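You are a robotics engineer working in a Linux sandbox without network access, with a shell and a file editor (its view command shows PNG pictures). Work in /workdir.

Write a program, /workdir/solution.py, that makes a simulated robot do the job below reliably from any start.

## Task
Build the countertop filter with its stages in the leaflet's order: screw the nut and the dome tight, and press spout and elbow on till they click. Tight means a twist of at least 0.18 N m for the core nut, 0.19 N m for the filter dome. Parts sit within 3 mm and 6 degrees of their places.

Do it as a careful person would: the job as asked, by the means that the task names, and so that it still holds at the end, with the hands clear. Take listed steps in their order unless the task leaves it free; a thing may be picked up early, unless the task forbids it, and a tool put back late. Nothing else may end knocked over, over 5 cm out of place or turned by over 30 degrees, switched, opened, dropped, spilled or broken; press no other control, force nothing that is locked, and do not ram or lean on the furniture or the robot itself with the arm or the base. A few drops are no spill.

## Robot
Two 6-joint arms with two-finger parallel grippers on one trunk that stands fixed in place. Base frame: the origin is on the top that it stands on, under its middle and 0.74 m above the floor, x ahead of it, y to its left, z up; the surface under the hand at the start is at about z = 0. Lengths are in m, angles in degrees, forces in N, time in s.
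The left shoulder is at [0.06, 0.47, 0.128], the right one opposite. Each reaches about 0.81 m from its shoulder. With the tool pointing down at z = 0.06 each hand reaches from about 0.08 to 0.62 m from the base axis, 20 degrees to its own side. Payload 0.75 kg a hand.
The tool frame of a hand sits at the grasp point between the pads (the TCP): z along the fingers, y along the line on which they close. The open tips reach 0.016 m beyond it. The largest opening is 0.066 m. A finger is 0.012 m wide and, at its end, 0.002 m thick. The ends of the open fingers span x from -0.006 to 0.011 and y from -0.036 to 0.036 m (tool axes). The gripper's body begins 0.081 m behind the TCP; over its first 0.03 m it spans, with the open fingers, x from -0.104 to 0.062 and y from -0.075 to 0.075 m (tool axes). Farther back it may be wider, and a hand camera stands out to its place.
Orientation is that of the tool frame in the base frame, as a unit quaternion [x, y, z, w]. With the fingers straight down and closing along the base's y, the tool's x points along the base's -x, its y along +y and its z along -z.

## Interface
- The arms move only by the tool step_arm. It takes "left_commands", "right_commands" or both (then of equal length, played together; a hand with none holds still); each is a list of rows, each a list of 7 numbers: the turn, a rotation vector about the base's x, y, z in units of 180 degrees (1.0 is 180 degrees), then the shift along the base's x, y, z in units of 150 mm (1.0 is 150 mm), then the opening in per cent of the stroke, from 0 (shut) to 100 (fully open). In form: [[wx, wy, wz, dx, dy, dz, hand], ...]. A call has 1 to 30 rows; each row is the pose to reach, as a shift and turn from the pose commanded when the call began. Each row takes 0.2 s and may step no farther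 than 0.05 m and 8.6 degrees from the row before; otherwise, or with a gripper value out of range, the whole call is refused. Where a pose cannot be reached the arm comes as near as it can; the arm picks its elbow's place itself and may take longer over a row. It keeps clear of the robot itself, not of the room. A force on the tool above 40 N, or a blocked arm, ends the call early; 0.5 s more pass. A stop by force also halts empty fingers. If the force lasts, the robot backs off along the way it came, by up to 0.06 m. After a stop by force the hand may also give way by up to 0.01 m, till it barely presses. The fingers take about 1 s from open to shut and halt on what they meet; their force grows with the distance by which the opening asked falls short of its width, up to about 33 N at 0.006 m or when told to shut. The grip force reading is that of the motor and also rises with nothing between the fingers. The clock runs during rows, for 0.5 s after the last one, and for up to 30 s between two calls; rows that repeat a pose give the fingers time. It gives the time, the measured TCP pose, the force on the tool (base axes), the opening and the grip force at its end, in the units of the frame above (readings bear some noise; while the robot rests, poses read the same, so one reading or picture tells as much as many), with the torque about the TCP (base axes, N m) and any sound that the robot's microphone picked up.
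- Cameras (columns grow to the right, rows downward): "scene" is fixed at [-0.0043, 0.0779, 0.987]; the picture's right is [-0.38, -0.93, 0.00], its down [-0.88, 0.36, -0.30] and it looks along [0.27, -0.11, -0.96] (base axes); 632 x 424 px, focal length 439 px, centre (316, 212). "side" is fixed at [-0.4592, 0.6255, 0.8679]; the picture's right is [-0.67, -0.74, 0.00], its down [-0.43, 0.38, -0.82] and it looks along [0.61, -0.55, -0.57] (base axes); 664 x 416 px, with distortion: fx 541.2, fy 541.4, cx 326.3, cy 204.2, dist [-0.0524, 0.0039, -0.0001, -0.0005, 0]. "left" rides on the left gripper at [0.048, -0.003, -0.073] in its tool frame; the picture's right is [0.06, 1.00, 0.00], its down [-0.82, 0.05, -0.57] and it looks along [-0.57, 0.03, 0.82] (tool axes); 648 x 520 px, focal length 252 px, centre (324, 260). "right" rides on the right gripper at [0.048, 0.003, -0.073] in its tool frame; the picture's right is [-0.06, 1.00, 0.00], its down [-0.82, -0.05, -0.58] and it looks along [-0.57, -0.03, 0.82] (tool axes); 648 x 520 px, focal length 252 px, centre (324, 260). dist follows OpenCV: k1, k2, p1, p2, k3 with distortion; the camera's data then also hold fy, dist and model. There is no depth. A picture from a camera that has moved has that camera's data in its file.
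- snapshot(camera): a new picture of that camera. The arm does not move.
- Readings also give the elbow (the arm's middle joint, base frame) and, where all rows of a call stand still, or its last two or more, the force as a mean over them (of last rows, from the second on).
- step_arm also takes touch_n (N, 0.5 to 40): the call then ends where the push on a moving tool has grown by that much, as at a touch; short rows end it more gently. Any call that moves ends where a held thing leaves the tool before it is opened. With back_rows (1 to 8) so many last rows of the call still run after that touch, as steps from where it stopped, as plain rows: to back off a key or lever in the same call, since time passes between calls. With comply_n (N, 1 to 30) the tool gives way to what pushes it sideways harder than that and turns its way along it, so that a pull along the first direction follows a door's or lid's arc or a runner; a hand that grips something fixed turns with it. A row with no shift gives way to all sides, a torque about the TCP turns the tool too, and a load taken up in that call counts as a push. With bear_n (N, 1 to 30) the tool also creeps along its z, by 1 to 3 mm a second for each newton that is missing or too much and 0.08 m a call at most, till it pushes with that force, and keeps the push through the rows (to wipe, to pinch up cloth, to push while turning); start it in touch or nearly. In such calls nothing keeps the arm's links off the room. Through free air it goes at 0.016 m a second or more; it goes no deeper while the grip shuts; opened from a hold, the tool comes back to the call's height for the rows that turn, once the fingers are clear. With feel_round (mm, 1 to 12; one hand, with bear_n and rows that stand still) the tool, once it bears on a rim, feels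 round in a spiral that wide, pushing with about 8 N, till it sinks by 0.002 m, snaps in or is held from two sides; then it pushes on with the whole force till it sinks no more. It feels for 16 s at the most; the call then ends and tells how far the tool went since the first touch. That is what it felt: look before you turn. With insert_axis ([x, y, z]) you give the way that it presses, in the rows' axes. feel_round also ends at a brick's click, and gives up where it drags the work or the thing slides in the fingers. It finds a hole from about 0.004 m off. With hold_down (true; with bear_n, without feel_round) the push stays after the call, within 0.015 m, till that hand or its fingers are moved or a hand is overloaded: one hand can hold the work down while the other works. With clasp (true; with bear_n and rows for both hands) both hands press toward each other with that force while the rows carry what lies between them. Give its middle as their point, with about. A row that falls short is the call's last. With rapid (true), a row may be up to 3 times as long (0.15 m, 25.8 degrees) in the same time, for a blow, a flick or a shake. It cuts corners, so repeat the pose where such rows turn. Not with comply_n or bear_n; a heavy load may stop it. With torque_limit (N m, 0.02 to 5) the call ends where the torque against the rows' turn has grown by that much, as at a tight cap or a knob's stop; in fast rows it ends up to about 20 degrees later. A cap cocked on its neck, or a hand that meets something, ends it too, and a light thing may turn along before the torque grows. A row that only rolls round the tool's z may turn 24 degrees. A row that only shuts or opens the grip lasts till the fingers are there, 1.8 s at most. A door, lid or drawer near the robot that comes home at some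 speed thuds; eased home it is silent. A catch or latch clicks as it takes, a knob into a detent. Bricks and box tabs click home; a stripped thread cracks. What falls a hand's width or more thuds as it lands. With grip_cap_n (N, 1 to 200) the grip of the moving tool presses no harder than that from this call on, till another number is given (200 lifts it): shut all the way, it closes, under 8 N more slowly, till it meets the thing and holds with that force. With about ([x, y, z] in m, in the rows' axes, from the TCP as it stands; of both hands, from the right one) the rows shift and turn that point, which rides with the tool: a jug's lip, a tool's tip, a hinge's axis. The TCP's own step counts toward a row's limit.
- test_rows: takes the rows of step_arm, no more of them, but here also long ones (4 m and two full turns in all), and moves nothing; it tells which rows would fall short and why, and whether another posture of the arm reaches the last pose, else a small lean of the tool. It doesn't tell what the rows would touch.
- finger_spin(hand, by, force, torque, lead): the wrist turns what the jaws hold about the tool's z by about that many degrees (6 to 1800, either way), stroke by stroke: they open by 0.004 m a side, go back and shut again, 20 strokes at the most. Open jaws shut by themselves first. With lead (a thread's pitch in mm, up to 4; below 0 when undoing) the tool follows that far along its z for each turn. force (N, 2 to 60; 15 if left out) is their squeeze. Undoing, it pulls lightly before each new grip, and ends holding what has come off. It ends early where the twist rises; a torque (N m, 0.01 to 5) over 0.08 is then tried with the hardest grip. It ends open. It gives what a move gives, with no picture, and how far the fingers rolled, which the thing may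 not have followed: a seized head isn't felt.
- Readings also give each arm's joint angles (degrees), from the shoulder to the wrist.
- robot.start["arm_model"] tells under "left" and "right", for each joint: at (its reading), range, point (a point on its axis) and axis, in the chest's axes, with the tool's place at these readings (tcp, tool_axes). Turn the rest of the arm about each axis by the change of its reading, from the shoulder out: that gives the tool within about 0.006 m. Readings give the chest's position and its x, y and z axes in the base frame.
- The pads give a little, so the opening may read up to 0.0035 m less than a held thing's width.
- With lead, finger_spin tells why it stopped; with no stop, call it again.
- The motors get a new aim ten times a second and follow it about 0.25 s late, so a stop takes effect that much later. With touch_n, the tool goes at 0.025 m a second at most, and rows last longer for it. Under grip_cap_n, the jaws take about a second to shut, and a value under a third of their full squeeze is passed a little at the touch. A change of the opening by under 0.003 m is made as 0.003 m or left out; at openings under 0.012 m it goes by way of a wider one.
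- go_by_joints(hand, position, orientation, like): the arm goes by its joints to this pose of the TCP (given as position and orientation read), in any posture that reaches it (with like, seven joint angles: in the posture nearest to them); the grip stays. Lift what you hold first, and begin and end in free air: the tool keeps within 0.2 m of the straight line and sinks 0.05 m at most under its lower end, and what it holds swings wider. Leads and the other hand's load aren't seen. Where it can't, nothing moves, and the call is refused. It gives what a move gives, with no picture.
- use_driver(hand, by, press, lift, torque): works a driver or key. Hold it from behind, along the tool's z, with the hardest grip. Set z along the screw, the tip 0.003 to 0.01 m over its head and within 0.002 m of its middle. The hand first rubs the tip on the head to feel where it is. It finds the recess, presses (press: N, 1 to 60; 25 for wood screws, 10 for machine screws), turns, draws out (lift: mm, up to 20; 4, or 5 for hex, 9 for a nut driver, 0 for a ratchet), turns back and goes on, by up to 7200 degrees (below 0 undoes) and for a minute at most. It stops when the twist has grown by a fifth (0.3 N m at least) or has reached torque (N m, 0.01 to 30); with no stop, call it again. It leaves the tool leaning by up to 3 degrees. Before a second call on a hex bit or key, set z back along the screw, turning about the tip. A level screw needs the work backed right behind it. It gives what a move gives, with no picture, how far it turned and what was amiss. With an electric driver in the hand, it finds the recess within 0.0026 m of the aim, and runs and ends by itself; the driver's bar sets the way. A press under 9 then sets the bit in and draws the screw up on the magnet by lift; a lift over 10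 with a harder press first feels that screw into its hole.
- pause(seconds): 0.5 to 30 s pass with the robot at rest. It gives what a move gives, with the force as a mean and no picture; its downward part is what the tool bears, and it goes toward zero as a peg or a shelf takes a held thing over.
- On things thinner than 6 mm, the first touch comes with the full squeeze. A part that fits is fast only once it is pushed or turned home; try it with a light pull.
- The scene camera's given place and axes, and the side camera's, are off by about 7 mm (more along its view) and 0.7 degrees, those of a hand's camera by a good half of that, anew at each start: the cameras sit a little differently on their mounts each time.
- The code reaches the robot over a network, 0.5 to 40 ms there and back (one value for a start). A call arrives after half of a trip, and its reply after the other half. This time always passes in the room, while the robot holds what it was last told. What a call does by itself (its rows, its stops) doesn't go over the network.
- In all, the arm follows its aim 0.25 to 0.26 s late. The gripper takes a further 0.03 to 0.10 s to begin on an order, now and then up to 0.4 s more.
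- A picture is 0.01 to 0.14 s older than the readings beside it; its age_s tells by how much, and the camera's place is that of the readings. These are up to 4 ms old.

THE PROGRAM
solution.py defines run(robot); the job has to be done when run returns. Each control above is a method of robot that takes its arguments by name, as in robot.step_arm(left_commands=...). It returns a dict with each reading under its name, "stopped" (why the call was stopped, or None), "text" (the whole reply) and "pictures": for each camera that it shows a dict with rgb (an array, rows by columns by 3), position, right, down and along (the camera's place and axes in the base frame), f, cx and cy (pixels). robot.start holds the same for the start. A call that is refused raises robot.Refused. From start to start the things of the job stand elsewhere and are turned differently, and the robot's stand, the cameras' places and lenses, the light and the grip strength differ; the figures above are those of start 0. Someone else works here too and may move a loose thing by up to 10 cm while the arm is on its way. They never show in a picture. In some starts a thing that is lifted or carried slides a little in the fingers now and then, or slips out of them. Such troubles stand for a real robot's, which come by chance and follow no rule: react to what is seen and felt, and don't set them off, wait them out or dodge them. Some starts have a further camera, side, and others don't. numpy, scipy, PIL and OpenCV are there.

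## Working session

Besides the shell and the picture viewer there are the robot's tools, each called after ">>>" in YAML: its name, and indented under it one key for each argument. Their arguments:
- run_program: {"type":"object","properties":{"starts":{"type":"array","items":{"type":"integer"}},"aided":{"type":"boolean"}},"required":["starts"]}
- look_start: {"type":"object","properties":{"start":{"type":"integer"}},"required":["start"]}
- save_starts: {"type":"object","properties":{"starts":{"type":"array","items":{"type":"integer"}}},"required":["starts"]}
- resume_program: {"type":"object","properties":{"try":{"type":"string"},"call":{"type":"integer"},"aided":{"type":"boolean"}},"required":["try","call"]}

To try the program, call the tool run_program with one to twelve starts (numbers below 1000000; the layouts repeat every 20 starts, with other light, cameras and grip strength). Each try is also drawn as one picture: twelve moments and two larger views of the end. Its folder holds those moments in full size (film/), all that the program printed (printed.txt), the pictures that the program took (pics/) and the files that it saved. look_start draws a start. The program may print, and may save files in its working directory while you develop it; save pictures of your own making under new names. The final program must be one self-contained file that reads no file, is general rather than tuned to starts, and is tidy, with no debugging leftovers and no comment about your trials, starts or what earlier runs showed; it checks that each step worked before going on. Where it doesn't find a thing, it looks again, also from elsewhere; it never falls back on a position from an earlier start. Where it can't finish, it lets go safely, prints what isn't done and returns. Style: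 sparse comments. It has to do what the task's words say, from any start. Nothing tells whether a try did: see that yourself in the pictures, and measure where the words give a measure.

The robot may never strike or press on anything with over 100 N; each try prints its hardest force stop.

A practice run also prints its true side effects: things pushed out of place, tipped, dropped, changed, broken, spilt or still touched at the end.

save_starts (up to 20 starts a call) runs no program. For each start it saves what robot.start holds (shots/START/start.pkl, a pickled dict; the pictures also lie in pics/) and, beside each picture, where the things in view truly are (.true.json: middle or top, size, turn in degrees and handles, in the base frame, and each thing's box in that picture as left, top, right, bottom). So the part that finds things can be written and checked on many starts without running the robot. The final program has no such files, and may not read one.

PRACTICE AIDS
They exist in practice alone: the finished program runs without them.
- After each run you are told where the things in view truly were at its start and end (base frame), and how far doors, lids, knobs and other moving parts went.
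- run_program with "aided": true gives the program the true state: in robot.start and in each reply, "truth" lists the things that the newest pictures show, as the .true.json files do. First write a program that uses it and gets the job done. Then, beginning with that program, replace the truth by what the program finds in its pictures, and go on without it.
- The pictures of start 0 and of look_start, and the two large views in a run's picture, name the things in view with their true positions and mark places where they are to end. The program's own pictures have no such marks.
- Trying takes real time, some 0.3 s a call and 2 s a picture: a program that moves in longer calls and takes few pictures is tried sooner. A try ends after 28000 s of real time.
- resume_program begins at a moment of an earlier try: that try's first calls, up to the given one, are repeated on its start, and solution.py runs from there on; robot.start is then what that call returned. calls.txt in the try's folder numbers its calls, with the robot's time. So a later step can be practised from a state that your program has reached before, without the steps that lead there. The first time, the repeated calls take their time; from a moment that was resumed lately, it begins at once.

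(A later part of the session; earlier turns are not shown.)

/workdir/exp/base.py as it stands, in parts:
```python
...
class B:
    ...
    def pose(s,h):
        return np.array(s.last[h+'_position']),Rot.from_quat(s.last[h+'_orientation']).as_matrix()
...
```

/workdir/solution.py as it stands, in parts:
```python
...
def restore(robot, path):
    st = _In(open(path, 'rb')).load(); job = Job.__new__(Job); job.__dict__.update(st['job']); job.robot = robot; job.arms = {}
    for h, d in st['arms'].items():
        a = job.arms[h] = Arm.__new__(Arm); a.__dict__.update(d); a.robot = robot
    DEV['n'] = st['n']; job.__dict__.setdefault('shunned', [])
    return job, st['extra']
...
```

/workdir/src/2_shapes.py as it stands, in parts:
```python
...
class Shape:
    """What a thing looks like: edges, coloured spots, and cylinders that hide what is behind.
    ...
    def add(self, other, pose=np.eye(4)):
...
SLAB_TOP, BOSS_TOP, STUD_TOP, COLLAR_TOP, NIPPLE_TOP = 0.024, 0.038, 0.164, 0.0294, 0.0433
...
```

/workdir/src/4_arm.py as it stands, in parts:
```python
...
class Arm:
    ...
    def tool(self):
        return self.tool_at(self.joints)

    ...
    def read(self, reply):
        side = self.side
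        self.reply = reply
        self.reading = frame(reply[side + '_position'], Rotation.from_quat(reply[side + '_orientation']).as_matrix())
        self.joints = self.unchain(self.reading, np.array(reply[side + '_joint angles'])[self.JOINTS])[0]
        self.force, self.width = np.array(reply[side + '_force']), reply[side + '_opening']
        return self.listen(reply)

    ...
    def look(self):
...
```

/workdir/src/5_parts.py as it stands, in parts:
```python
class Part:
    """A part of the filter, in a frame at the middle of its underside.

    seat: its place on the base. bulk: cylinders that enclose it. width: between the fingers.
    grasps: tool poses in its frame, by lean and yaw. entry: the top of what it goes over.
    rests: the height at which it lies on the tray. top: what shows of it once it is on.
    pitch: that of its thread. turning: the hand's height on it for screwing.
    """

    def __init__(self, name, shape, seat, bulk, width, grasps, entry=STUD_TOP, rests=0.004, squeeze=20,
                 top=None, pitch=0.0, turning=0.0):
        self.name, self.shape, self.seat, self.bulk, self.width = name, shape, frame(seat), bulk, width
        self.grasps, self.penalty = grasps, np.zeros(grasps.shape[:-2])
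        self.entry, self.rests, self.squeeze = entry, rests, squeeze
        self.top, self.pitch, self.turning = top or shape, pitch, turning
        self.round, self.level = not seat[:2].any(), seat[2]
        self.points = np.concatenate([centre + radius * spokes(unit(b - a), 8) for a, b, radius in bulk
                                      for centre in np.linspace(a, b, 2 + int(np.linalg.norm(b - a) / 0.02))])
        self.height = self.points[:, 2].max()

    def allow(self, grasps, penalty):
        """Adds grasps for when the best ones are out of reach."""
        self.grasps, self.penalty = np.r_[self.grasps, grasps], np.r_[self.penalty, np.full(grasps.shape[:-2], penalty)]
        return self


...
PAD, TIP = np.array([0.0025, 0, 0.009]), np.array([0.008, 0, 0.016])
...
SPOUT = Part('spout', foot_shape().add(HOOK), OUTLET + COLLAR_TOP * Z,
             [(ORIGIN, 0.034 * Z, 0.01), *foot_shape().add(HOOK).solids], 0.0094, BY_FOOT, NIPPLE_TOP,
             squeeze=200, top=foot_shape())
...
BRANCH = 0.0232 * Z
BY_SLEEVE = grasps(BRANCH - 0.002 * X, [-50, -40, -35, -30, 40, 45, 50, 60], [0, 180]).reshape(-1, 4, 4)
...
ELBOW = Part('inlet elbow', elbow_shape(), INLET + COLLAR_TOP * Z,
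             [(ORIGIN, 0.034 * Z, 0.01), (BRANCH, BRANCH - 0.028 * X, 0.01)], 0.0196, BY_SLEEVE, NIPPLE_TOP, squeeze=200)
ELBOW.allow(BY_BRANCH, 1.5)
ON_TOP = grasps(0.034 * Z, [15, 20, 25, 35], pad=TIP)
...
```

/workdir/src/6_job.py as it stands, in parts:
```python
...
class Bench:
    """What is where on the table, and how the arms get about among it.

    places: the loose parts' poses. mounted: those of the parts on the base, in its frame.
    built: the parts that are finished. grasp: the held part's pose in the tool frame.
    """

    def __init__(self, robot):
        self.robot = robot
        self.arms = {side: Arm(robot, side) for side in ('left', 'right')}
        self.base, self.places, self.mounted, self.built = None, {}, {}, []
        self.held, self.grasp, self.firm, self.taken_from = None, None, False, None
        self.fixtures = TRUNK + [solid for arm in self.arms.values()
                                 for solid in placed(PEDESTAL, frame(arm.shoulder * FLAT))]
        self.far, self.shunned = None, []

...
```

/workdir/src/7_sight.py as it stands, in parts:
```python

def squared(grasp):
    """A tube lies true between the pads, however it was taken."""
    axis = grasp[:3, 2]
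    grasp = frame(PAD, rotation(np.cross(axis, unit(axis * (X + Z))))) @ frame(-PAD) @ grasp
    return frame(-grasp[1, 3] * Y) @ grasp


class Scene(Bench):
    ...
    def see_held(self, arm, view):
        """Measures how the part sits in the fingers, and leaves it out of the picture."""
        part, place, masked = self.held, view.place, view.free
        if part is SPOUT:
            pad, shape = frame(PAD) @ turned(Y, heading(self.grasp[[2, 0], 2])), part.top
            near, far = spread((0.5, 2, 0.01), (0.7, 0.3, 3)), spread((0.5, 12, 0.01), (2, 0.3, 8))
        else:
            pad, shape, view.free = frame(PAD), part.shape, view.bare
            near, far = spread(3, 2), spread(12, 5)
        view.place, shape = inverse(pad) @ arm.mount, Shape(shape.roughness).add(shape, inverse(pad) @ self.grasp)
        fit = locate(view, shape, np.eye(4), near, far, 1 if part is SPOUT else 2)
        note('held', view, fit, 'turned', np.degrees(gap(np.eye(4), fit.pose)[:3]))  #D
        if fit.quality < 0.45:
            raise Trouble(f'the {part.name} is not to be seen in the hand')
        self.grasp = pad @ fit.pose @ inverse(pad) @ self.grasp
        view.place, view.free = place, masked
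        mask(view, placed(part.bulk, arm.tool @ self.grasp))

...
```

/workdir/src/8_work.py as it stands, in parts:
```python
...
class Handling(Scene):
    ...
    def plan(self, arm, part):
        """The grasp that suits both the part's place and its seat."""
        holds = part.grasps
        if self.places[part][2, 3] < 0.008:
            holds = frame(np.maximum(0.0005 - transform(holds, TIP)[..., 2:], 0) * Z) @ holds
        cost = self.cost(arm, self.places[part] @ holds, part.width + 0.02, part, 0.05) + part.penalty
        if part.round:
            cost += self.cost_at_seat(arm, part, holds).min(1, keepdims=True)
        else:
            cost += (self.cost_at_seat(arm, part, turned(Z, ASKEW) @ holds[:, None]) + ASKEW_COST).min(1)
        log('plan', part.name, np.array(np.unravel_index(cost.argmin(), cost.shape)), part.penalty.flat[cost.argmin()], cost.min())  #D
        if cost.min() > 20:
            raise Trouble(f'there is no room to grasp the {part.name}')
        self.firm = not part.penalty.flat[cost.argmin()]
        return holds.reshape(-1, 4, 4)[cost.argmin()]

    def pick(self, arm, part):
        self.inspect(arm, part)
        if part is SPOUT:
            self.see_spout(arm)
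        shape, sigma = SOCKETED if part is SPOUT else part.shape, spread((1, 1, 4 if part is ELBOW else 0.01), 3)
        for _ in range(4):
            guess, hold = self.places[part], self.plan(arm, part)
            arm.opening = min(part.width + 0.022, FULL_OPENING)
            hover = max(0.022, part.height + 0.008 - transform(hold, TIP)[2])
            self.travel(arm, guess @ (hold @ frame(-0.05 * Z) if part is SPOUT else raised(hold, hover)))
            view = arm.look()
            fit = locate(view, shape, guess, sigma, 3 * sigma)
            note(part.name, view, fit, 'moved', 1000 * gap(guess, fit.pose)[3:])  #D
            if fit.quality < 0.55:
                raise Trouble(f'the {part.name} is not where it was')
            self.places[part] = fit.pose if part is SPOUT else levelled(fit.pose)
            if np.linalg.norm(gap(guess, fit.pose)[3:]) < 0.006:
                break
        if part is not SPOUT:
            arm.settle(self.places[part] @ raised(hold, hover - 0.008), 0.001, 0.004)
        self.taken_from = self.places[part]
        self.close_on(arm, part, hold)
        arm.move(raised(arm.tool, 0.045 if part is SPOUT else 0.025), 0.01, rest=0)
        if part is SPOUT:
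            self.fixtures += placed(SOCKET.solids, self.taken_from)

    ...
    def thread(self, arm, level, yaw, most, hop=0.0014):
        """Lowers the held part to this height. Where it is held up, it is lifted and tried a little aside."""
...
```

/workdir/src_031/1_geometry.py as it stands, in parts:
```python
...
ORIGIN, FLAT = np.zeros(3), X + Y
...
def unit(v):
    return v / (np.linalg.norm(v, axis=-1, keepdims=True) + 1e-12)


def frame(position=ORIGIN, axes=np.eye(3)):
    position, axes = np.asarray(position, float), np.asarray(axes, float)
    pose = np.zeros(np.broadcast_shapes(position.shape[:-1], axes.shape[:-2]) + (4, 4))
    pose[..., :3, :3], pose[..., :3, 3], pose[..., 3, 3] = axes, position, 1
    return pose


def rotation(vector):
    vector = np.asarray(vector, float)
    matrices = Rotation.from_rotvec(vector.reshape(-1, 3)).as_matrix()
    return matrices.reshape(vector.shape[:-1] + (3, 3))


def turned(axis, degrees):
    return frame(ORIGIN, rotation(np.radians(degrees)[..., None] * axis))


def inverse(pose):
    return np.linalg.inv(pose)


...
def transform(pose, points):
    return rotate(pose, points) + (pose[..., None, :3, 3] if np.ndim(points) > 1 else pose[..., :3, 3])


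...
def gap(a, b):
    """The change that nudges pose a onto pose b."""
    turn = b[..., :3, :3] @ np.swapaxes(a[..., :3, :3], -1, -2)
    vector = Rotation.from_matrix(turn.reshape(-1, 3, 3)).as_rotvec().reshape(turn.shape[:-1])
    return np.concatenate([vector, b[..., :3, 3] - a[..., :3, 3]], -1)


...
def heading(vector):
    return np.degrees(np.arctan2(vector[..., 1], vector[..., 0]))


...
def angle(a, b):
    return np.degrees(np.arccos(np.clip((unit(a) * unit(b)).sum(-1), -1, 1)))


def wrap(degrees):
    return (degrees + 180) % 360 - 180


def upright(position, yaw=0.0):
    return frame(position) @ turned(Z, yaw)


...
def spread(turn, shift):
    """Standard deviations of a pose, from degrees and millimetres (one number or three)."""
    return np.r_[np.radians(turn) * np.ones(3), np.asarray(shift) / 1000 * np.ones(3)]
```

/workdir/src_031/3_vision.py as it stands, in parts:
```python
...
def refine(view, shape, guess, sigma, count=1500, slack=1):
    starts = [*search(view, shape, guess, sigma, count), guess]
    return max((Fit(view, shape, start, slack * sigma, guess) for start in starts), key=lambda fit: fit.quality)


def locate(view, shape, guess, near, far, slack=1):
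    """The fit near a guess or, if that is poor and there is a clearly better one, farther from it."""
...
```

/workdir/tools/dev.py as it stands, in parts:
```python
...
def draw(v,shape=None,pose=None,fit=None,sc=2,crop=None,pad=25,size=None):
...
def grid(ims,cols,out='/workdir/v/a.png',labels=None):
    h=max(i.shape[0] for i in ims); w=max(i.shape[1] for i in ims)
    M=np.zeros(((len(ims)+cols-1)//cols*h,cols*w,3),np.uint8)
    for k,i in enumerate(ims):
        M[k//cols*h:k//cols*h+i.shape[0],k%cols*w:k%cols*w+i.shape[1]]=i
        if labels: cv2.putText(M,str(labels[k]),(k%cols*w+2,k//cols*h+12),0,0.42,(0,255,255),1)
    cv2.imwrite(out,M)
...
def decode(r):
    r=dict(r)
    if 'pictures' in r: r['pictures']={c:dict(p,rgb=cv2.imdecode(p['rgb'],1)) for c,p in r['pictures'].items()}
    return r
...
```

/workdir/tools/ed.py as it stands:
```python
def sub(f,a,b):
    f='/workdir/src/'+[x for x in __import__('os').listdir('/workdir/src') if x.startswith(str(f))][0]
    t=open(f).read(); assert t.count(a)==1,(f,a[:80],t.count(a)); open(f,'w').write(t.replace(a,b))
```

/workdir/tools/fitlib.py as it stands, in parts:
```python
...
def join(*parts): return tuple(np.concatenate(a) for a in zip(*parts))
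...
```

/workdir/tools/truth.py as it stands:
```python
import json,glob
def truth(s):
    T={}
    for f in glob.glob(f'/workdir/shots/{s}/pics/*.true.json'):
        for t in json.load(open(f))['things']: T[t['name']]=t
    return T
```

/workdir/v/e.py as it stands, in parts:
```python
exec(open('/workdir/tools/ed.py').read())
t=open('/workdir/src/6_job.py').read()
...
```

```bash
cd /workdir; cat > tools/k2.py <<'E'
exec(open('/workdir/tools/dev.py').read())
data=pickle.load(open('/workdir/v/elbow_held.pkl','rb'))
def load(ck,rj,snap):
    job,_=restore(None,ck); a=job.arms['right']; a.read(rj)
    class R:
        def snapshot(s,camera): return decode(snap)
    a.robot=R(); return job,a,a.look()
def err(arm,grasp,base,T):
    P=inverse(base)@arm.tool@grasp
    b,e=T['filter base'],T['inlet elbow']
    TB=upright(np.array(b['centre'])*FLAT,b['yaw'])
    c=transform(inverse(TB),np.array(e['centre']))
    return np.r_[1000*(transform(P,np.array([-0.009,0,0.017]))-c), wrap(heading(P[:,0])-(e['yaw']-b['yaw'])), angle(P[:3,2],Z), e['tilt']]
def sq(g):
    # branch lies in the pads' middle plane
    ax=g[:3,0]; p=transform(g,BRANCH-0.01*X)
    g=frame(p,rotation(np.cross(ax,unit(ax*(X+Z)))))@frame(-p)@g
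    return frame(-transform(g,BRANCH-0.01*X)[1]*Y)@g
if __name__=='__main__':
  ims=[];lab=[]
  for d,ck,g0,views in data:
    g=sq(g0)
    for i,rj,snap,base,T in views[:3]:
        job,arm,view=load(ck,rj,snap)
        e0=err(arm,g,base,T)
        pad=frame(transform(g,BRANCH-0.01*X))@turned(Y,heading(g[[2,0],0]))
        view.free=view.bare; view.place=inverse(pad)@arm.mount
        shape=Shape().add(ELBOW.shape,inverse(pad)@g)
        f=refine(view,shape,np.eye(4),spread((0.3,2,1),(1.5,0.3,1.5)))
        e1=err(arm,pad@f.pose@inverse(pad)@g,base,T)
        print(d[5:],i,e0.round(1),'| q %.2f'%f.quality,e1.round(1),np.degrees(gap(np.eye(4),f.pose)[:3]).round(1),(1000*f.pose[:3,3]).round(1))
        if i==views[0][0]: ims.append(draw(view,fit=f,crop='auto',pad=15,size=300)); lab.append(d[5:])
  grid(ims,6,labels=lab)
E
python3 tools/k2.py | sed 's/  */ /g; s/\[ /[/g'
```

```text
033_start1 197 [0.7 1. -1.7 0.4 0.9 1. ] | q 0.79 [1.2 1. -1.1 0.1 0.4 1. ] [0.3 1.2 -0.1] [-0.6 -0.1 0.7]
033_start1 204 [1.1 2. -1.8 -0.8 1.4 1. ] | q 0.79 [1.5 2. -1.1 -0.9 0.6 1. ] [0.2 1.2 -0.1] [-0.7 -0. 0.6]
033_start1 211 [0. 1.7 -1.1 0.3 1.6 1. ] | q 0.77 [0.5 1.8 -0.5 0.3 1.7 1. ] [0. 1.2 0.4] [-0.7 0.1 0.6]
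033_start10 282 [-0.7 0.4 -0.7 -0.6 0.3 0. ] | q 0.70 [-0.4 0.3 -0.8 -0.6 1.3 0. ] [-0. 1.5 0.2] [-0.2 0.1 0.1]
033_start10 284 [-0.7 0.8 -0.5 -0.5 5.8 5. ] | q 0.76 [-0.6 0.7 -0.6 -0.5 4.7 5. ] [0.1 1.1 -0.2] [-0.1 0. 0. ]
033_start10 287 [-0.3 0.2 -0.6 -1.2 6.3 6. ] | q 0.76 [-0.2 0.1 -0.8 -1.1 5.2 6. ] [0. 1.2 -0.2] [-0.2 0. 0. ]
033_start12 210 [1. -0.4 -0. -1.4 0.9 4. ] | q 0.62 [1.3 -0.2 -1. -1.5 0.5 4. ] [-0.1 0. 0.6] [-1. 0.2 0.2]
033_start12 217 [1.2 -0.6 0.5 -0.7 6.5 8. ] | q 0.67 [0.6 -0.3 -1. -0.3 7.3 8. ] [-0. -2.3 1.9] [-1.5 0.3 -0.2]
033_start12 221 [1.2 -0.6 0.3 -0.2 5.7 7. ] | q 0.67 [1.7 -0.8 -0.6 -0.4 4.6 7. ] [0. 1. 0.8] [-0.8 0.4 0.5]
033_start13 214 [-0. -0.7 -0.1 1.5 0.5 1. ] | q 0.73 [0.2 -0.9 -0.6 1.4 0.6 1. ] [-0. -0.3 0. ] [-0.5 0. 0.2]
033_start13 221 [0.9 0.1 0.8 1.2 0.4 1. ] | q 0.68 [1.2 0. 0.3 1.3 0.5 1. ] [-0. 0.4 0.3] [-0.5 -0.1 0.3]
033_start13 225 [0.6 -0.6 -0.4 0.4 0.4 1. ] | q 0.65 [0.8 -0.3 -0.3 0.7 0.8 1. ] [-0. 1.1 0.4] [0.1 -0.2 0.2]
033_start16 262 [-0.6 0.4 0.2 -0. 1.1 1. ] | q 0.72 [0.1 0.6 0.2 -0.1 0.5 1. ] [-0. 0.6 0.1] [0. -0.2 0.6]
033_start16 265 [-0.8 -0.1 0. 0.6 5.5 5. ] | q 0.68 [-0.3 0.1 -0.4 0.5 5.3 5. ] [-0. 0.2 0.1] [-0.4 -0.2 0.5]
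033_start16 267 [-1.6 0. -0.1 0.1 7. 7. ] | q 0.70 [-1.1 0.2 -0.4 0.1 7. 7. ] [-0. -0. 0.1] [-0.2 -0.2 0.5]
033_start17 236 [1.2 0.9 -1.8 1.3 1.2 1. ] | q 0.78 [0.2 1.4 -0.6 0.8 1.5 1. ] [0.2 1.3 0.7] [-1.3 0.1 -0.9]
033_start17 243 [1.5 0.7 -2.1 0.8 1.8 2. ] | q 0.83 [0.6 1.2 -1.1 0.3 0.9 2. ] [0.2 1.3 0.6] [-1.2 0.1 -0.7]
033_start17 250 [1.4 0.2 -1.7 0.9 2.5 3. ] | q 0.82 [0.7 0.6 -0.7 0.3 1.9 3. ] [0.2 1.3 0.3] [-1.1 0.1 -0.6]
033_start19 245 [0.4 -0.6 -2.1 0.9 0.7 1. ] | q 0.68 [-0.4 -1. -2.4 1.3 0.9 1. ] [0.1 0.7 -0.7] [-0.5 0.2 -0.9]
033_start19 248 [0.5 -0.2 -1.9 1.5 1.7 1. ] | q 0.59 [-0.4 -0.7 -2.2 1.8 1.1 1. ] [0. 0.6 -0.5] [-0.5 0.2 -0.9]
033_start19 255 [-0.4 -2.4 -4. -5.7 1.6 10. ] | q 0.49 [-3.6 -1.7 -2.7 -4.9 1.3 10. ] [-0. 1.8 0.2] [1.3 0.2 -3.5]
033_start2 209 [0.8 0.1 0.8 0.9 0.1 5. ] | q 0.63 [-0.2 0.2 -1.1 0.2 3. 5. ] [0. -2.7 -1.7] [-1.8 -0.1 -0.5]
033_start2 216 [0.1 -0.3 1.8 0.5 3.4 1. ] | q 0.62 [1. -1. 2.1 0.9 4.5 1. ] [-0. 1.5 -0.5] [0.2 0. 0.9]
033_start2 220 [0.5 -0.1 1.8 0.6 3.6 1. ] | q 0.62 [1.6 -0.9 3. 1.3 6.6 1. ] [-0. 3.5 -0.5] [1.1 0.1 1. ]
033_start3 237 [0.1 0. -0.8 -0.2 0.4 3. ] | q 0.78 [-0.3 0. -1.4 -0.2 0.8 3. ] [0.1 0.4 0.3] [-0.7 0.2 -0.4]
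033_start3 244 [0.6 -0.8 -0.3 -0.7 2.4 3. ] | q 0.68 [0.3 -0.7 -1.2 -0.8 1.4 3. ] [0.1 0.9 0.6] [-0.9 0.2 -0.4]
033_start3 247 [0.5 0.3 -0.2 -0.1 2.4 4. ] | q 0.66 [0.1 0.3 -1. -0.3 1.4 4. ] [0.1 0.8 0.6] [-0.8 0.2 -0.4]
033_start6 217 [-0.2 -1.5 -0.9 -0.3 0.5 0. ] | q 0.65 [-1. -0.9 -0.9 -0.3 0.7 0. ] [0.2 -0.3 0.3] [0.3 -0.5 -0.7]
033_start6 224 [-0.8 -1.2 -0.4 -0.4 2.3 2. ] | q 0.68 [-1.1 -0.6 0.2 0.3 2.9 2. ] [0.1 1.1 0.5] [0.8 -0.2 -0.4]
033_start6 230 [-0.2 -1.1 -0.7 -0.4 2. 2. ] | q 0.66 [-0.4 -0.5 -0.1 0.1 2.3 2. ] [0.2 0.7 -0.2] [0.8 -0.2 -0.3]
033_start7 195 [-0.3 -1. -2.2 1. 0.7 2. ] | q 0.84 [-0.3 -0.8 -1.6 1.8 1.9 2. ] [0. 1.4 -1.4] [0.6 -0. -0.1]
033_start7 198 [-0.3 -0.5 -2.6 1.2 2.7 1. ] | q 0.77 [-0.3 -0.2 -2.2 1.7 1.5 1. ] [-0. 1.2 -0.9] [0.6 -0.2 -0.1]
033_start7 200 [0.1 -0.7 -2.1 1.4 2. 1. ] | q 0.76 [-0.1 -0.6 -1.8 1.8 0.9 1. ] [0.1 0.7 -1. ] [0.3 -0.1 -0.3]
033_start8 217 [0.8 -1.3 -0.2 2.6 0.5 5. ] | q 0.72 [1.4 -2.1 -1.7 0.7 3.8 5. ] [-0.1 3.9 0.3] [1.6 0.1 1. ]
033_start8 224 [0.3 -0.9 -0.1 2.8 4.7 1. ] | q 0.71 [1. -1.6 -1.5 0.9 1.8 1. ] [-0.1 3.8 0.6] [1.6 0.1 1. ]
033_start8 226 [0.6 -1.3 -0. 3.5 6. 1. ] | q 0.67 [0.6 -1.4 -0.1 1.8 4.3 1. ] [0.1 2.8 0.3] [0.1 -0.1 0.3]
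031_start0 628 [-0. -0.4 -2. -0.1 1.2 2. ] | q 0.64 [0.4 -0.5 -1.2 -0.1 1.2 2. ] [0. 0.4 -0.1] [0.8 0.1 0.3]
031_start0 634 [-0.1 -0.2 -2.5 0.7 4.1 4. ] | q 0.69 [-0.1 -0.1 -0.8 0.7 4.5 4. ] [-0. -0.4 0.1] [1.7 -0.1 -0. ]
031_start1 201 [-1.8 -0.6 -1.9 2.1 0.4 1. ] | q 0.71 [-1. -0.7 -1.4 2.1 1. 1. ] [0. -0. 0.7] [0.3 0.4 0.8]
031_start1 206 [-2. -1.1 -2.4 2.4 0.9 0. ] | q 0.73 [-0.9 -1.4 -1.9 2.5 0.2 0. ] [-0.2 0.7 -0.1] [0.2 0.5 0.9]
031_start10 166 [-0.7 -0. -1.2 -0.1 0.3 3. ] | q 0.62 [-0.7 -0.1 -0.5 -0.1 0.3 3. ] [0. 0.5 0.2] [0.7 0.1 -0. ]
031_start10 168 [-1.2 -0. -0.3 -0.3 5.8 3. ] | q 0.69 [-1.1 -0.1 0.3 -0.3 5.2 3. ] [0.1 0.6 -0.1] [0.6 0.1 -0. ]
031_start10 175 [-0.9 0. -1.4 -0.4 5.6 3. ] | q 0.64 [-0.8 -0.1 -0.8 -0.3 4.9 3. ] [0. 0.7 -0. ] [0.6 0.1 -0. ]
031_start12 179 [-0.9 -0.2 -3. 0.7 0.5 1. ] | q 0.72 [-0.3 -0.7 -1.5 0.4 1.9 1. ] [0. 1.4 -0.4] [1.5 0.1 0.5]
031_start12 182 [-0.8 -0.5 -2.6 -0.2 1.7 2. ] | q 0.68 [-0.2 -0.9 -1.5 -0.5 0.5 2. ] [0.1 1.9 -0.2] [1.2 0.1 0.4]
031_start13 213 [0.2 -0.7 -1.6 1. 0.1 0. ] | q 0.74 [0.3 -0.6 -0.2 0.9 1.2 0. ] [-0.1 1.3 0.2] [1.4 -0.1 -0. ]
031_start13 220 [-1. 0.2 -2.9 0.9 2.7 3. ] | q 0.70 [-0.8 0.1 -1.4 0.9 1.7 3. ] [0. 1.2 0. ] [1.5 0. -0. ]
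031_start14 288 [-0.4 -0.6 -1.9 1.5 0.8 1. ] | q 0.59 [1.5 -0.2 -1.8 2.1 1.6 1. ] [-0. 2.4 -0.2] [0.2 -0.4 1.6]
031_start14 290 [-0.2 -0.7 -1.6 1.9 0.3 1. ] | q 0.64 [0.3 -0.5 -0.2 1.9 0.7 1. ] [-0. 0.2 0.7] [1.3 0.2 0.5]
031_start16 614 [-0.7 -0.6 -1.2 -0.8 0.9 1. ] | q 0.68 [-0.5 -0.6 -0.2 -0.8 0.6 1. ] [-0.1 1.4 0.4] [0.9 0.1 0.1]
031_start16 620 [0.2 0.2 -1.9 -0.7 4.4 4. ] | q 0.75 [0.4 0.1 -1.2 -0.7 3. 4. ] [0. 1.4 0.1] [0.7 0.1 -0. ]
031_start16 624 [-0.8 0.4 -1.3 -0.4 5.8 6. ] | q 0.73 [-0.8 0.4 -0.5 -0.3 5.1 6. ] [0.1 0.8 -0.1] [0.9 0. -0.1]
031_start3 157 [-0.9 2.4 -4. 0.2 0.1 0. ] | q 0.86 [-0.1 1.1 -2.5 -0.1 0.8 0. ] [0. 0.8 -0.2] [1.9 0.4 0.8]
031_start3 164 [0. 2.3 -3.6 0. 1.2 1. ] | q 0.88 [0.8 0.7 -1.8 -0.3 0.6 1. ] [-0. 0.6 -0.3] [2.3 0.4 0.7]
031_start3 171 [-1.2 2.2 -3.7 0.3 0.3 0. ] | q 0.86 [-0.4 0.7 -1.9 -0.2 0.8 0. ] [-0. 0.8 -0.4] [2.3 0.4 0.7]
031_start4 175 [-1. -0.4 -1.4 -0.5 0.6 0. ] | q 0.71 [-0.5 -0.5 -1.1 -0.4 0.2 0. ] [0. 0.4 0. ] [0.3 0.1 0.4]
031_start4 182 [-0.6 0.1 -1.5 -0.6 4.1 4. ] | q 0.66 [0. 0. -1.5 -0.6 3.5 4. ] [0. 0.8 -0.1] [-0. 0.1 0.5]
031_start4 189 [-0.7 -0.4 -1.2 -0.2 5.4 5. ] | q 0.69 [-0.2 -0.5 -1.3 -0.1 4.6 5. ] [0. 0.8 -0. ] [-0.1 0. 0.5]
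031_start5 196 [2.8 0.7 -1.6 -0.5 0.3 0. ] | q 0.76 [1.8 0.8 -1.1 -0.7 0.6 0. ] [-0. 0.6 -0.2] [-0.5 0. -0.9]
031_start5 201 [2.4 -0.1 -2.1 -0.8 0.3 0. ] | q 0.76 [1.5 0.1 -1.9 -1. 1.2 0. ] [-0.1 0.8 -0.3] [-0.3 0.1 -0.8]
031_start5 208 [2.7 0.3 -1.7 -0.2 1.5 1. ] | q 0.73 [1.7 0.4 -1.3 -0.4 1.7 1. ] [0. 0.9 -0.4] [-0.4 0.1 -0.9]
```

View /workdir/v/a.png

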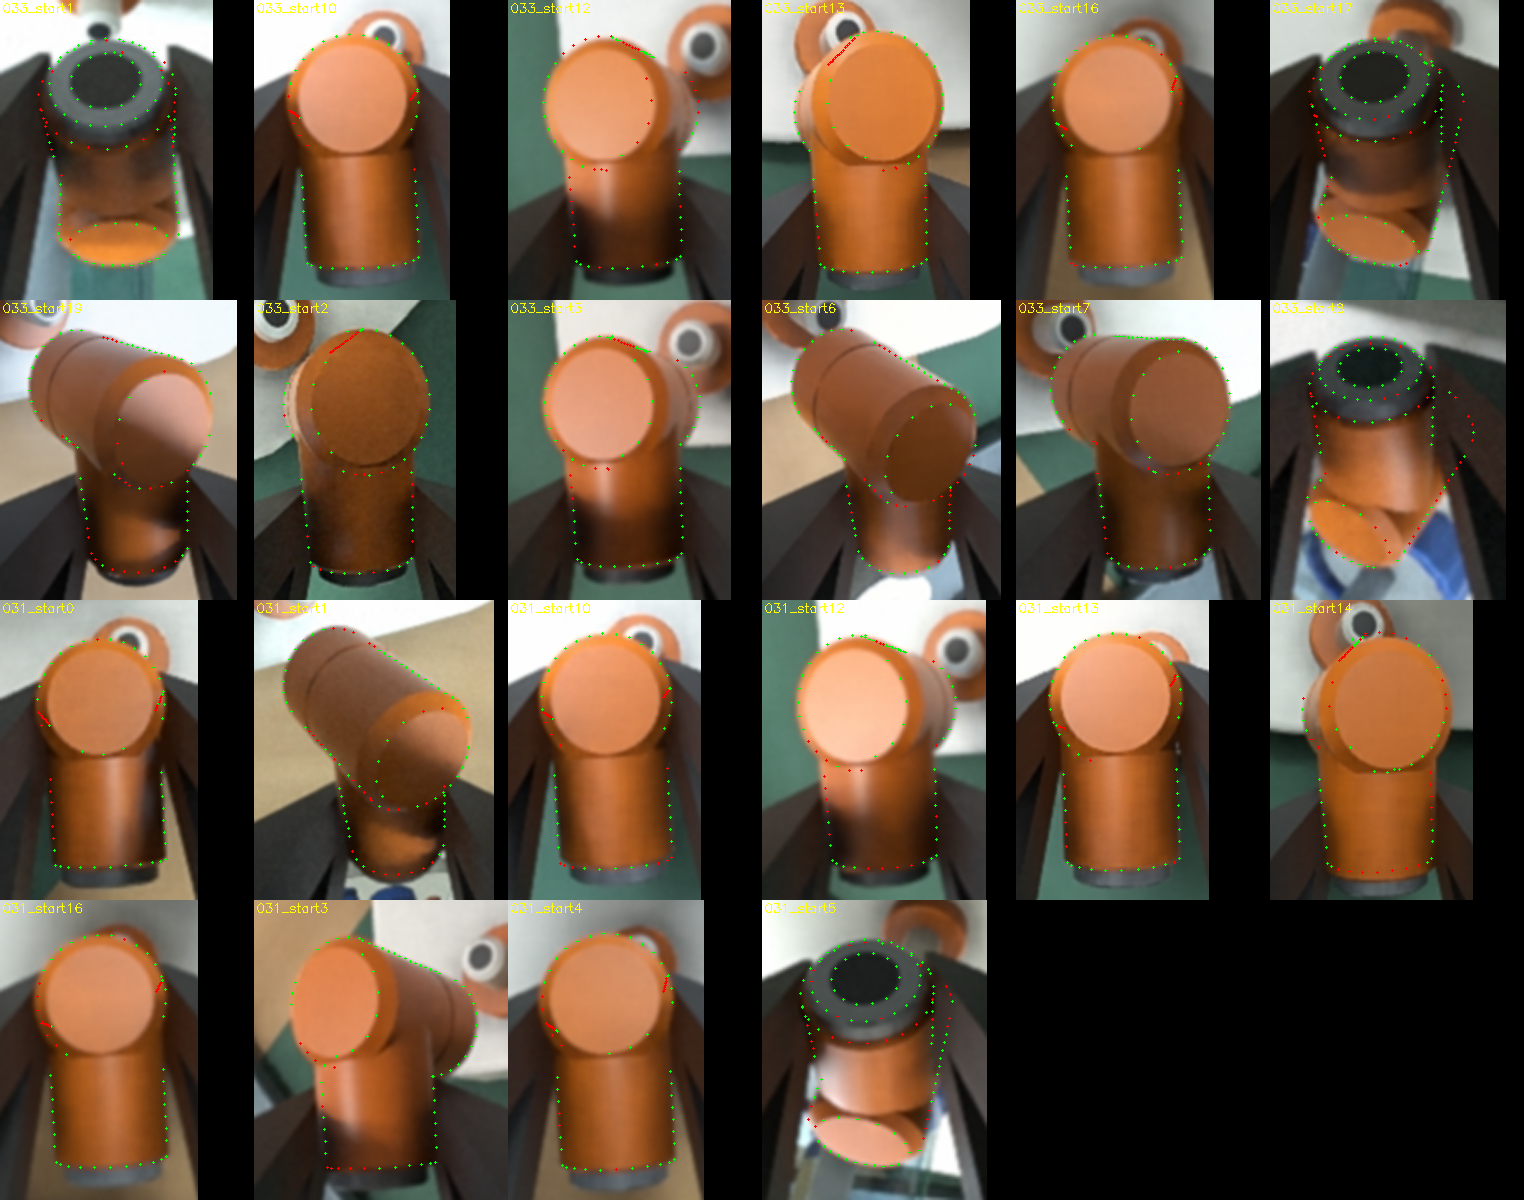

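```bash
cd /workdir; cp -r src src_033; python3 - <<'E'
exec(open('/workdir/tools/ed.py').read())
sub(7,'''def squared(grasp):
    """A tube lies true between the pads, however it was taken."""
    axis = grasp[:3, 2]
    grasp = frame(PAD, rotation(np.cross(axis, unit(axis * (X + Z))))) @ frame(-PAD) @ grasp
    return frame(-grasp[1, 3] * Y) @ grasp
''','''def squared(tube):
    """A tube lies true between the pads, however it was taken."""
    axis = tube[:3, 2]
    tube = frame(PAD, rotation(np.cross(axis, unit(axis * (X + Z))))) @ frame(-PAD) @ tube
    return frame(-transform(tube, (PAD - tube[:3, 3]) @ tube[:3, 2] * Z)[1] * Y) @ tube
''')
sub(7,'''        if part is SPOUT:
            pad, shape = frame(PAD) @ turned(Y, heading(self.grasp[[2, 0], 2])), part.top
            near, far = spread((0.5, 2, 0.01), (0.7, 0.3, 3)), spread((0.5, 12, 0.01), (2, 0.3, 8))
        else:
            pad, shape, view.free = frame(PAD), part.shape, view.bare
            near, far = spread(3, 2), spread(12, 5)
        view.place, shape = inverse(pad) @ arm.mount, Shape(shape.roughness).add(shape, inverse(pad) @ self.grasp)
        fit = locate(view, shape, np.eye(4), near, far, 1 if part is SPOUT else 2)
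''','''        if part.round:
            pad, shape, grasp = frame(PAD), part.shape, self.grasp
            near, far = spread(3, 2), spread(12, 5)
        else:
            shape, grasp = part.top, self.taken if part is ELBOW else self.grasp
            pad = frame(PAD) @ turned(Y, heading((grasp @ part.tube)[[2, 0], 2]))
            roll, slide = (0.01, 3) if part is SPOUT else (0.5 if self.firm else 2.5, 1.2)
            near, far = spread((0.4, 2, roll), (0.8, 0.3, slide)), spread((0.4, 10, 2 * roll), (2.5, 0.3, 2.7 * slide))
        view.free = masked if part is SPOUT else view.bare
        view.place, shape = inverse(pad) @ arm.mount, Shape(shape.roughness).add(shape, inverse(pad) @ grasp)
        fit = locate(view, shape, np.eye(4), near, far, 2 if part.round else 1)
''')
sub(7,"self.grasp = pad @ fit.pose @ inverse(pad) @ self.grasp","self.grasp = pad @ fit.pose @ inverse(pad) @ grasp")
sub(8,'''        if part is SPOUT:
            self.grasp = squared(self.grasp)
''','''        if not part.round:
            self.taken = self.grasp = squared(self.grasp @ part.tube) @ inverse(part.tube)
''')
sub(6,"self.held, self.grasp, self.firm, self.taken_from = None, None, False, None","self.held, self.grasp, self.taken, self.taken_from, self.firm = None, None, None, None, False")
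sub(6,"grasp: the held part's pose in the tool frame.","grasp: the held part's pose in the tool frame; taken: as it was at first.")
sub(5,"pitch: that of its thread. turning: the hand's height on it for screwing.","pitch: that of its thread. turning: the hand's height on it for screwing.\n    tube: a frame with z along the tube by which it is held.")
sub(5,"top=None, pitch=0.0, turning=0.0):","top=None, pitch=0.0, turning=0.0, tube=np.eye(4)):")
sub(5,"self.top, self.pitch, self.turning = top or shape, pitch, turning","self.top, self.pitch, self.turning, self.tube = top or shape, pitch, turning, tube")
sub(5,"0.0196, BY_SLEEVE, NIPPLE_TOP, squeeze=200)","0.0196, BY_SLEEVE, NIPPLE_TOP,\n             squeeze=200, tube=frame(BRANCH) @ turned(Y, 90))")
E
cat > tools/k3.py <<'E'
src=open('/workdir/tools/k2.py').read().split("if __name__")[0]; exec(src)
ims=[];lab=[];E0=[];E1=[]
keep=[]
def note(tag,view,fit,*a): keep.append(draw(view,fit=fit,crop='auto',pad=15,size=300)); keep.append(fit)
for d,ck,g0,views in data:
    g=squared(g0@ELBOW.tube)@inverse(ELBOW.tube); firm=abs(g0[0,0]-0.82)<0.02 and abs(g0[1,2])<0.05
    out=[]
    for n,(i,rj,snap,base,T) in enumerate(views):
        job,arm,view=load(ck,rj,snap); job.held,job.grasp,job.taken,job.firm=ELBOW,g,g,firm
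        try: job.see_held(arm,view)
        except Trouble: pass
        f=keep[-1]; e1=err(arm,job.grasp,base,T); e0=err(arm,g,base,T); E0.append(e0);E1.append(e1)
        ch=gap(np.eye(4),f.pose)
        out.append('%d q%.2f p%.0f r%.0f t%.0f/%.0f'%(i,f.quality,np.degrees(ch[1]),np.degrees(ch[2]),e1[4],e1[5]))
        if np.abs(np.degrees(ch[:3])).max()>3.5 or f.quality<0.55: ims.append(keep[-2]); lab.append(d[5:]+' '+str(i))
    print(d[5:],'; '.join(out))
for E in (E0,E1): E=np.array(E); print(np.sqrt((E[:,:4]**2).mean(0)), np.abs(E[:,4]-E[:,5]).mean())
grid(ims[:18],6,labels=lab)
E
python3 tools/k3.py
```

```text
033_start1 197 q0.82 p1 r-0 t1/1; 204 q0.82 p1 r-1 t0/1; 211 q0.81 p1 r-0 t1/1; 214 q0.81 p1 r-1 t0/2; 218 q0.79 p-3 r-0 t4/6
033_start10 282 q0.72 p2 r0 t1/0; 284 q0.73 p1 r-0 t5/5; 287 q0.75 p1 r-0 t5/6; 292 q0.75 p1 r0 t5/5
033_start12 210 q0.63 p2 r2 t3/4; 217 q0.68 p-2 r2 t7/8; 221 q0.67 p1 r2 t4/7
033_start13 214 q0.73 p-0 r-0 t1/1; 221 q0.68 p0 r0 t0/1; 225 q0.66 p1 r0 t1/1
033_start16 262 q0.72 p1 r0 t0/1; 265 q0.71 p0 r0 t5/5; 267 q0.69 p-0 r0 t7/7; 272 q0.72 p-0 r0 t7/7; 281 q0.73 p-0 r0 t6/6; 294 q0.79 p7 r1 t1/6; 303 q0.74 p9 r0 t2/2
033_start17 236 q0.79 p1 r2 t3/1; 243 q0.78 p1 r2 t2/2; 250 q0.77 p1 r0 t2/3; 254 q0.79 p1 r2 t1/2; 260 q0.77 p1 r2 t1/3; 266 q0.74 p-3 r1 t4/6; 277 q0.76 p-10 r1 t6/8; 285 q0.48 p-2 r2 t8/16; 295 q0.60 p-23 r0 t5/5; 298 q0.46 p-1 r0 t26/3; 305 q0.47 p19 r-9 t43/2; 312 q0.62 p-22 r-1 t4/2; 314 q0.62 p-22 r-1 t4/2; 318 q0.65 p-23 r-0 t3/2
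033_start19 245 q0.68 p1 r-1 t1/1; 248 q0.62 p1 r-1 t0/1; 255 q0.42 p5 r-8 t2/10; 262 q0.55 p7 r-9 t9/6
033_start2 209 q0.72 p-3 r-2 t3/5; 216 q0.66 p-3 r-2 t0/1; 220 q0.71 p-2 r-2 t1/1
033_start3 237 q0.84 p0 r1 t1/3; 244 q0.73 p1 r1 t1/3; 247 q0.70 p1 r1 t2/4; 255 q0.67 p2 r1 t6/7; 262 q0.68 p2 r1 t8/9; 269 q0.74 p-1 r1 t16/16; 276 q0.70 p-1 r1 t15/14
033_start6 217 q0.67 p-0 r0 t1/0; 224 q0.73 p1 r-0 t3/2; 230 q0.69 p1 r-0 t2/2; 236 q0.69 p3 r2 t4/6; 242 q0.78 p6 r0 t3/2
033_start7 195 q0.77 p2 r-2 t3/2; 198 q0.73 p2 r-1 t1/1; 200 q0.78 p1 r-2 t0/1; 207 q0.80 p1 r-2 t1/2; 211 q0.84 p1 r-2 t12/11; 217 q0.77 p5 r0 t15/15; 223 q0.71 p6 r0 t12/12; 234 q0.74 p13 r1 t15/15; 245 q0.73 p15 r0 t14/15; 255 q0.73 p24 r1 t21/24; 262 q0.57 p18 r4 t5/8; 269 q0.59 p23 r-3 t3/4; 274 q0.57 p23 r3 t2/5
033_start8 217 q0.72 p4 r2 t4/5; 224 q0.71 p4 r2 t1/1; 226 q0.69 p4 r2 t2/1; 230 q0.76 p4 r2 t3/2
031_start0 628 q0.67 p6 r-0 t6/2; 634 q0.73 p6 r0 t2/4
031_start1 201 q0.76 p-2 r-1 t1/1; 206 q0.73 p1 r-0 t0/0
031_start10 166 q0.86 p8 r-0 t8/3; 168 q0.81 p8 r-0 t4/3; 175 q0.84 p8 r-0 t2/3; 177 q0.77 p8 r-0 t3/3; 181 q0.84 p8 r-0 t2/3
031_start12 179 q0.64 p2 r-1 t2/1; 182 q0.66 p2 r-0 t1/2
031_start13 213 q0.68 p0 r-0 t0/0; 220 q0.68 p0 r-0 t2/3
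031_start14 288 q0.61 p-0 r1 t1/1; 290 q0.66 p0 r1 t1/1
031_start16 614 q0.77 p4 r0 t3/1; 620 q0.74 p1 r-0 t4/4; 624 q0.72 p0 r-0 t5/6
031_start3 157 q0.74 p1 r-0 t1/0; 164 q0.76 p2 r-0 t1/1; 171 q0.73 p1 r-1 t1/0
031_start4 175 q0.69 p0 r0 t0/0; 182 q0.74 p6 r0 t3/4; 189 q0.68 p1 r-0 t5/5; 193 q0.67 p1 r0 t5/6
031_start5 196 q0.76 p0 r-0 t0/0; 201 q0.78 p0 r-0 t1/0; 208 q0.72 p-0 r-0 t1/1
[1.28 1.29 3.02 3.48] 3.1262537039737275
[1.2  0.91 1.9  2.28] 1.8439768420007083
```

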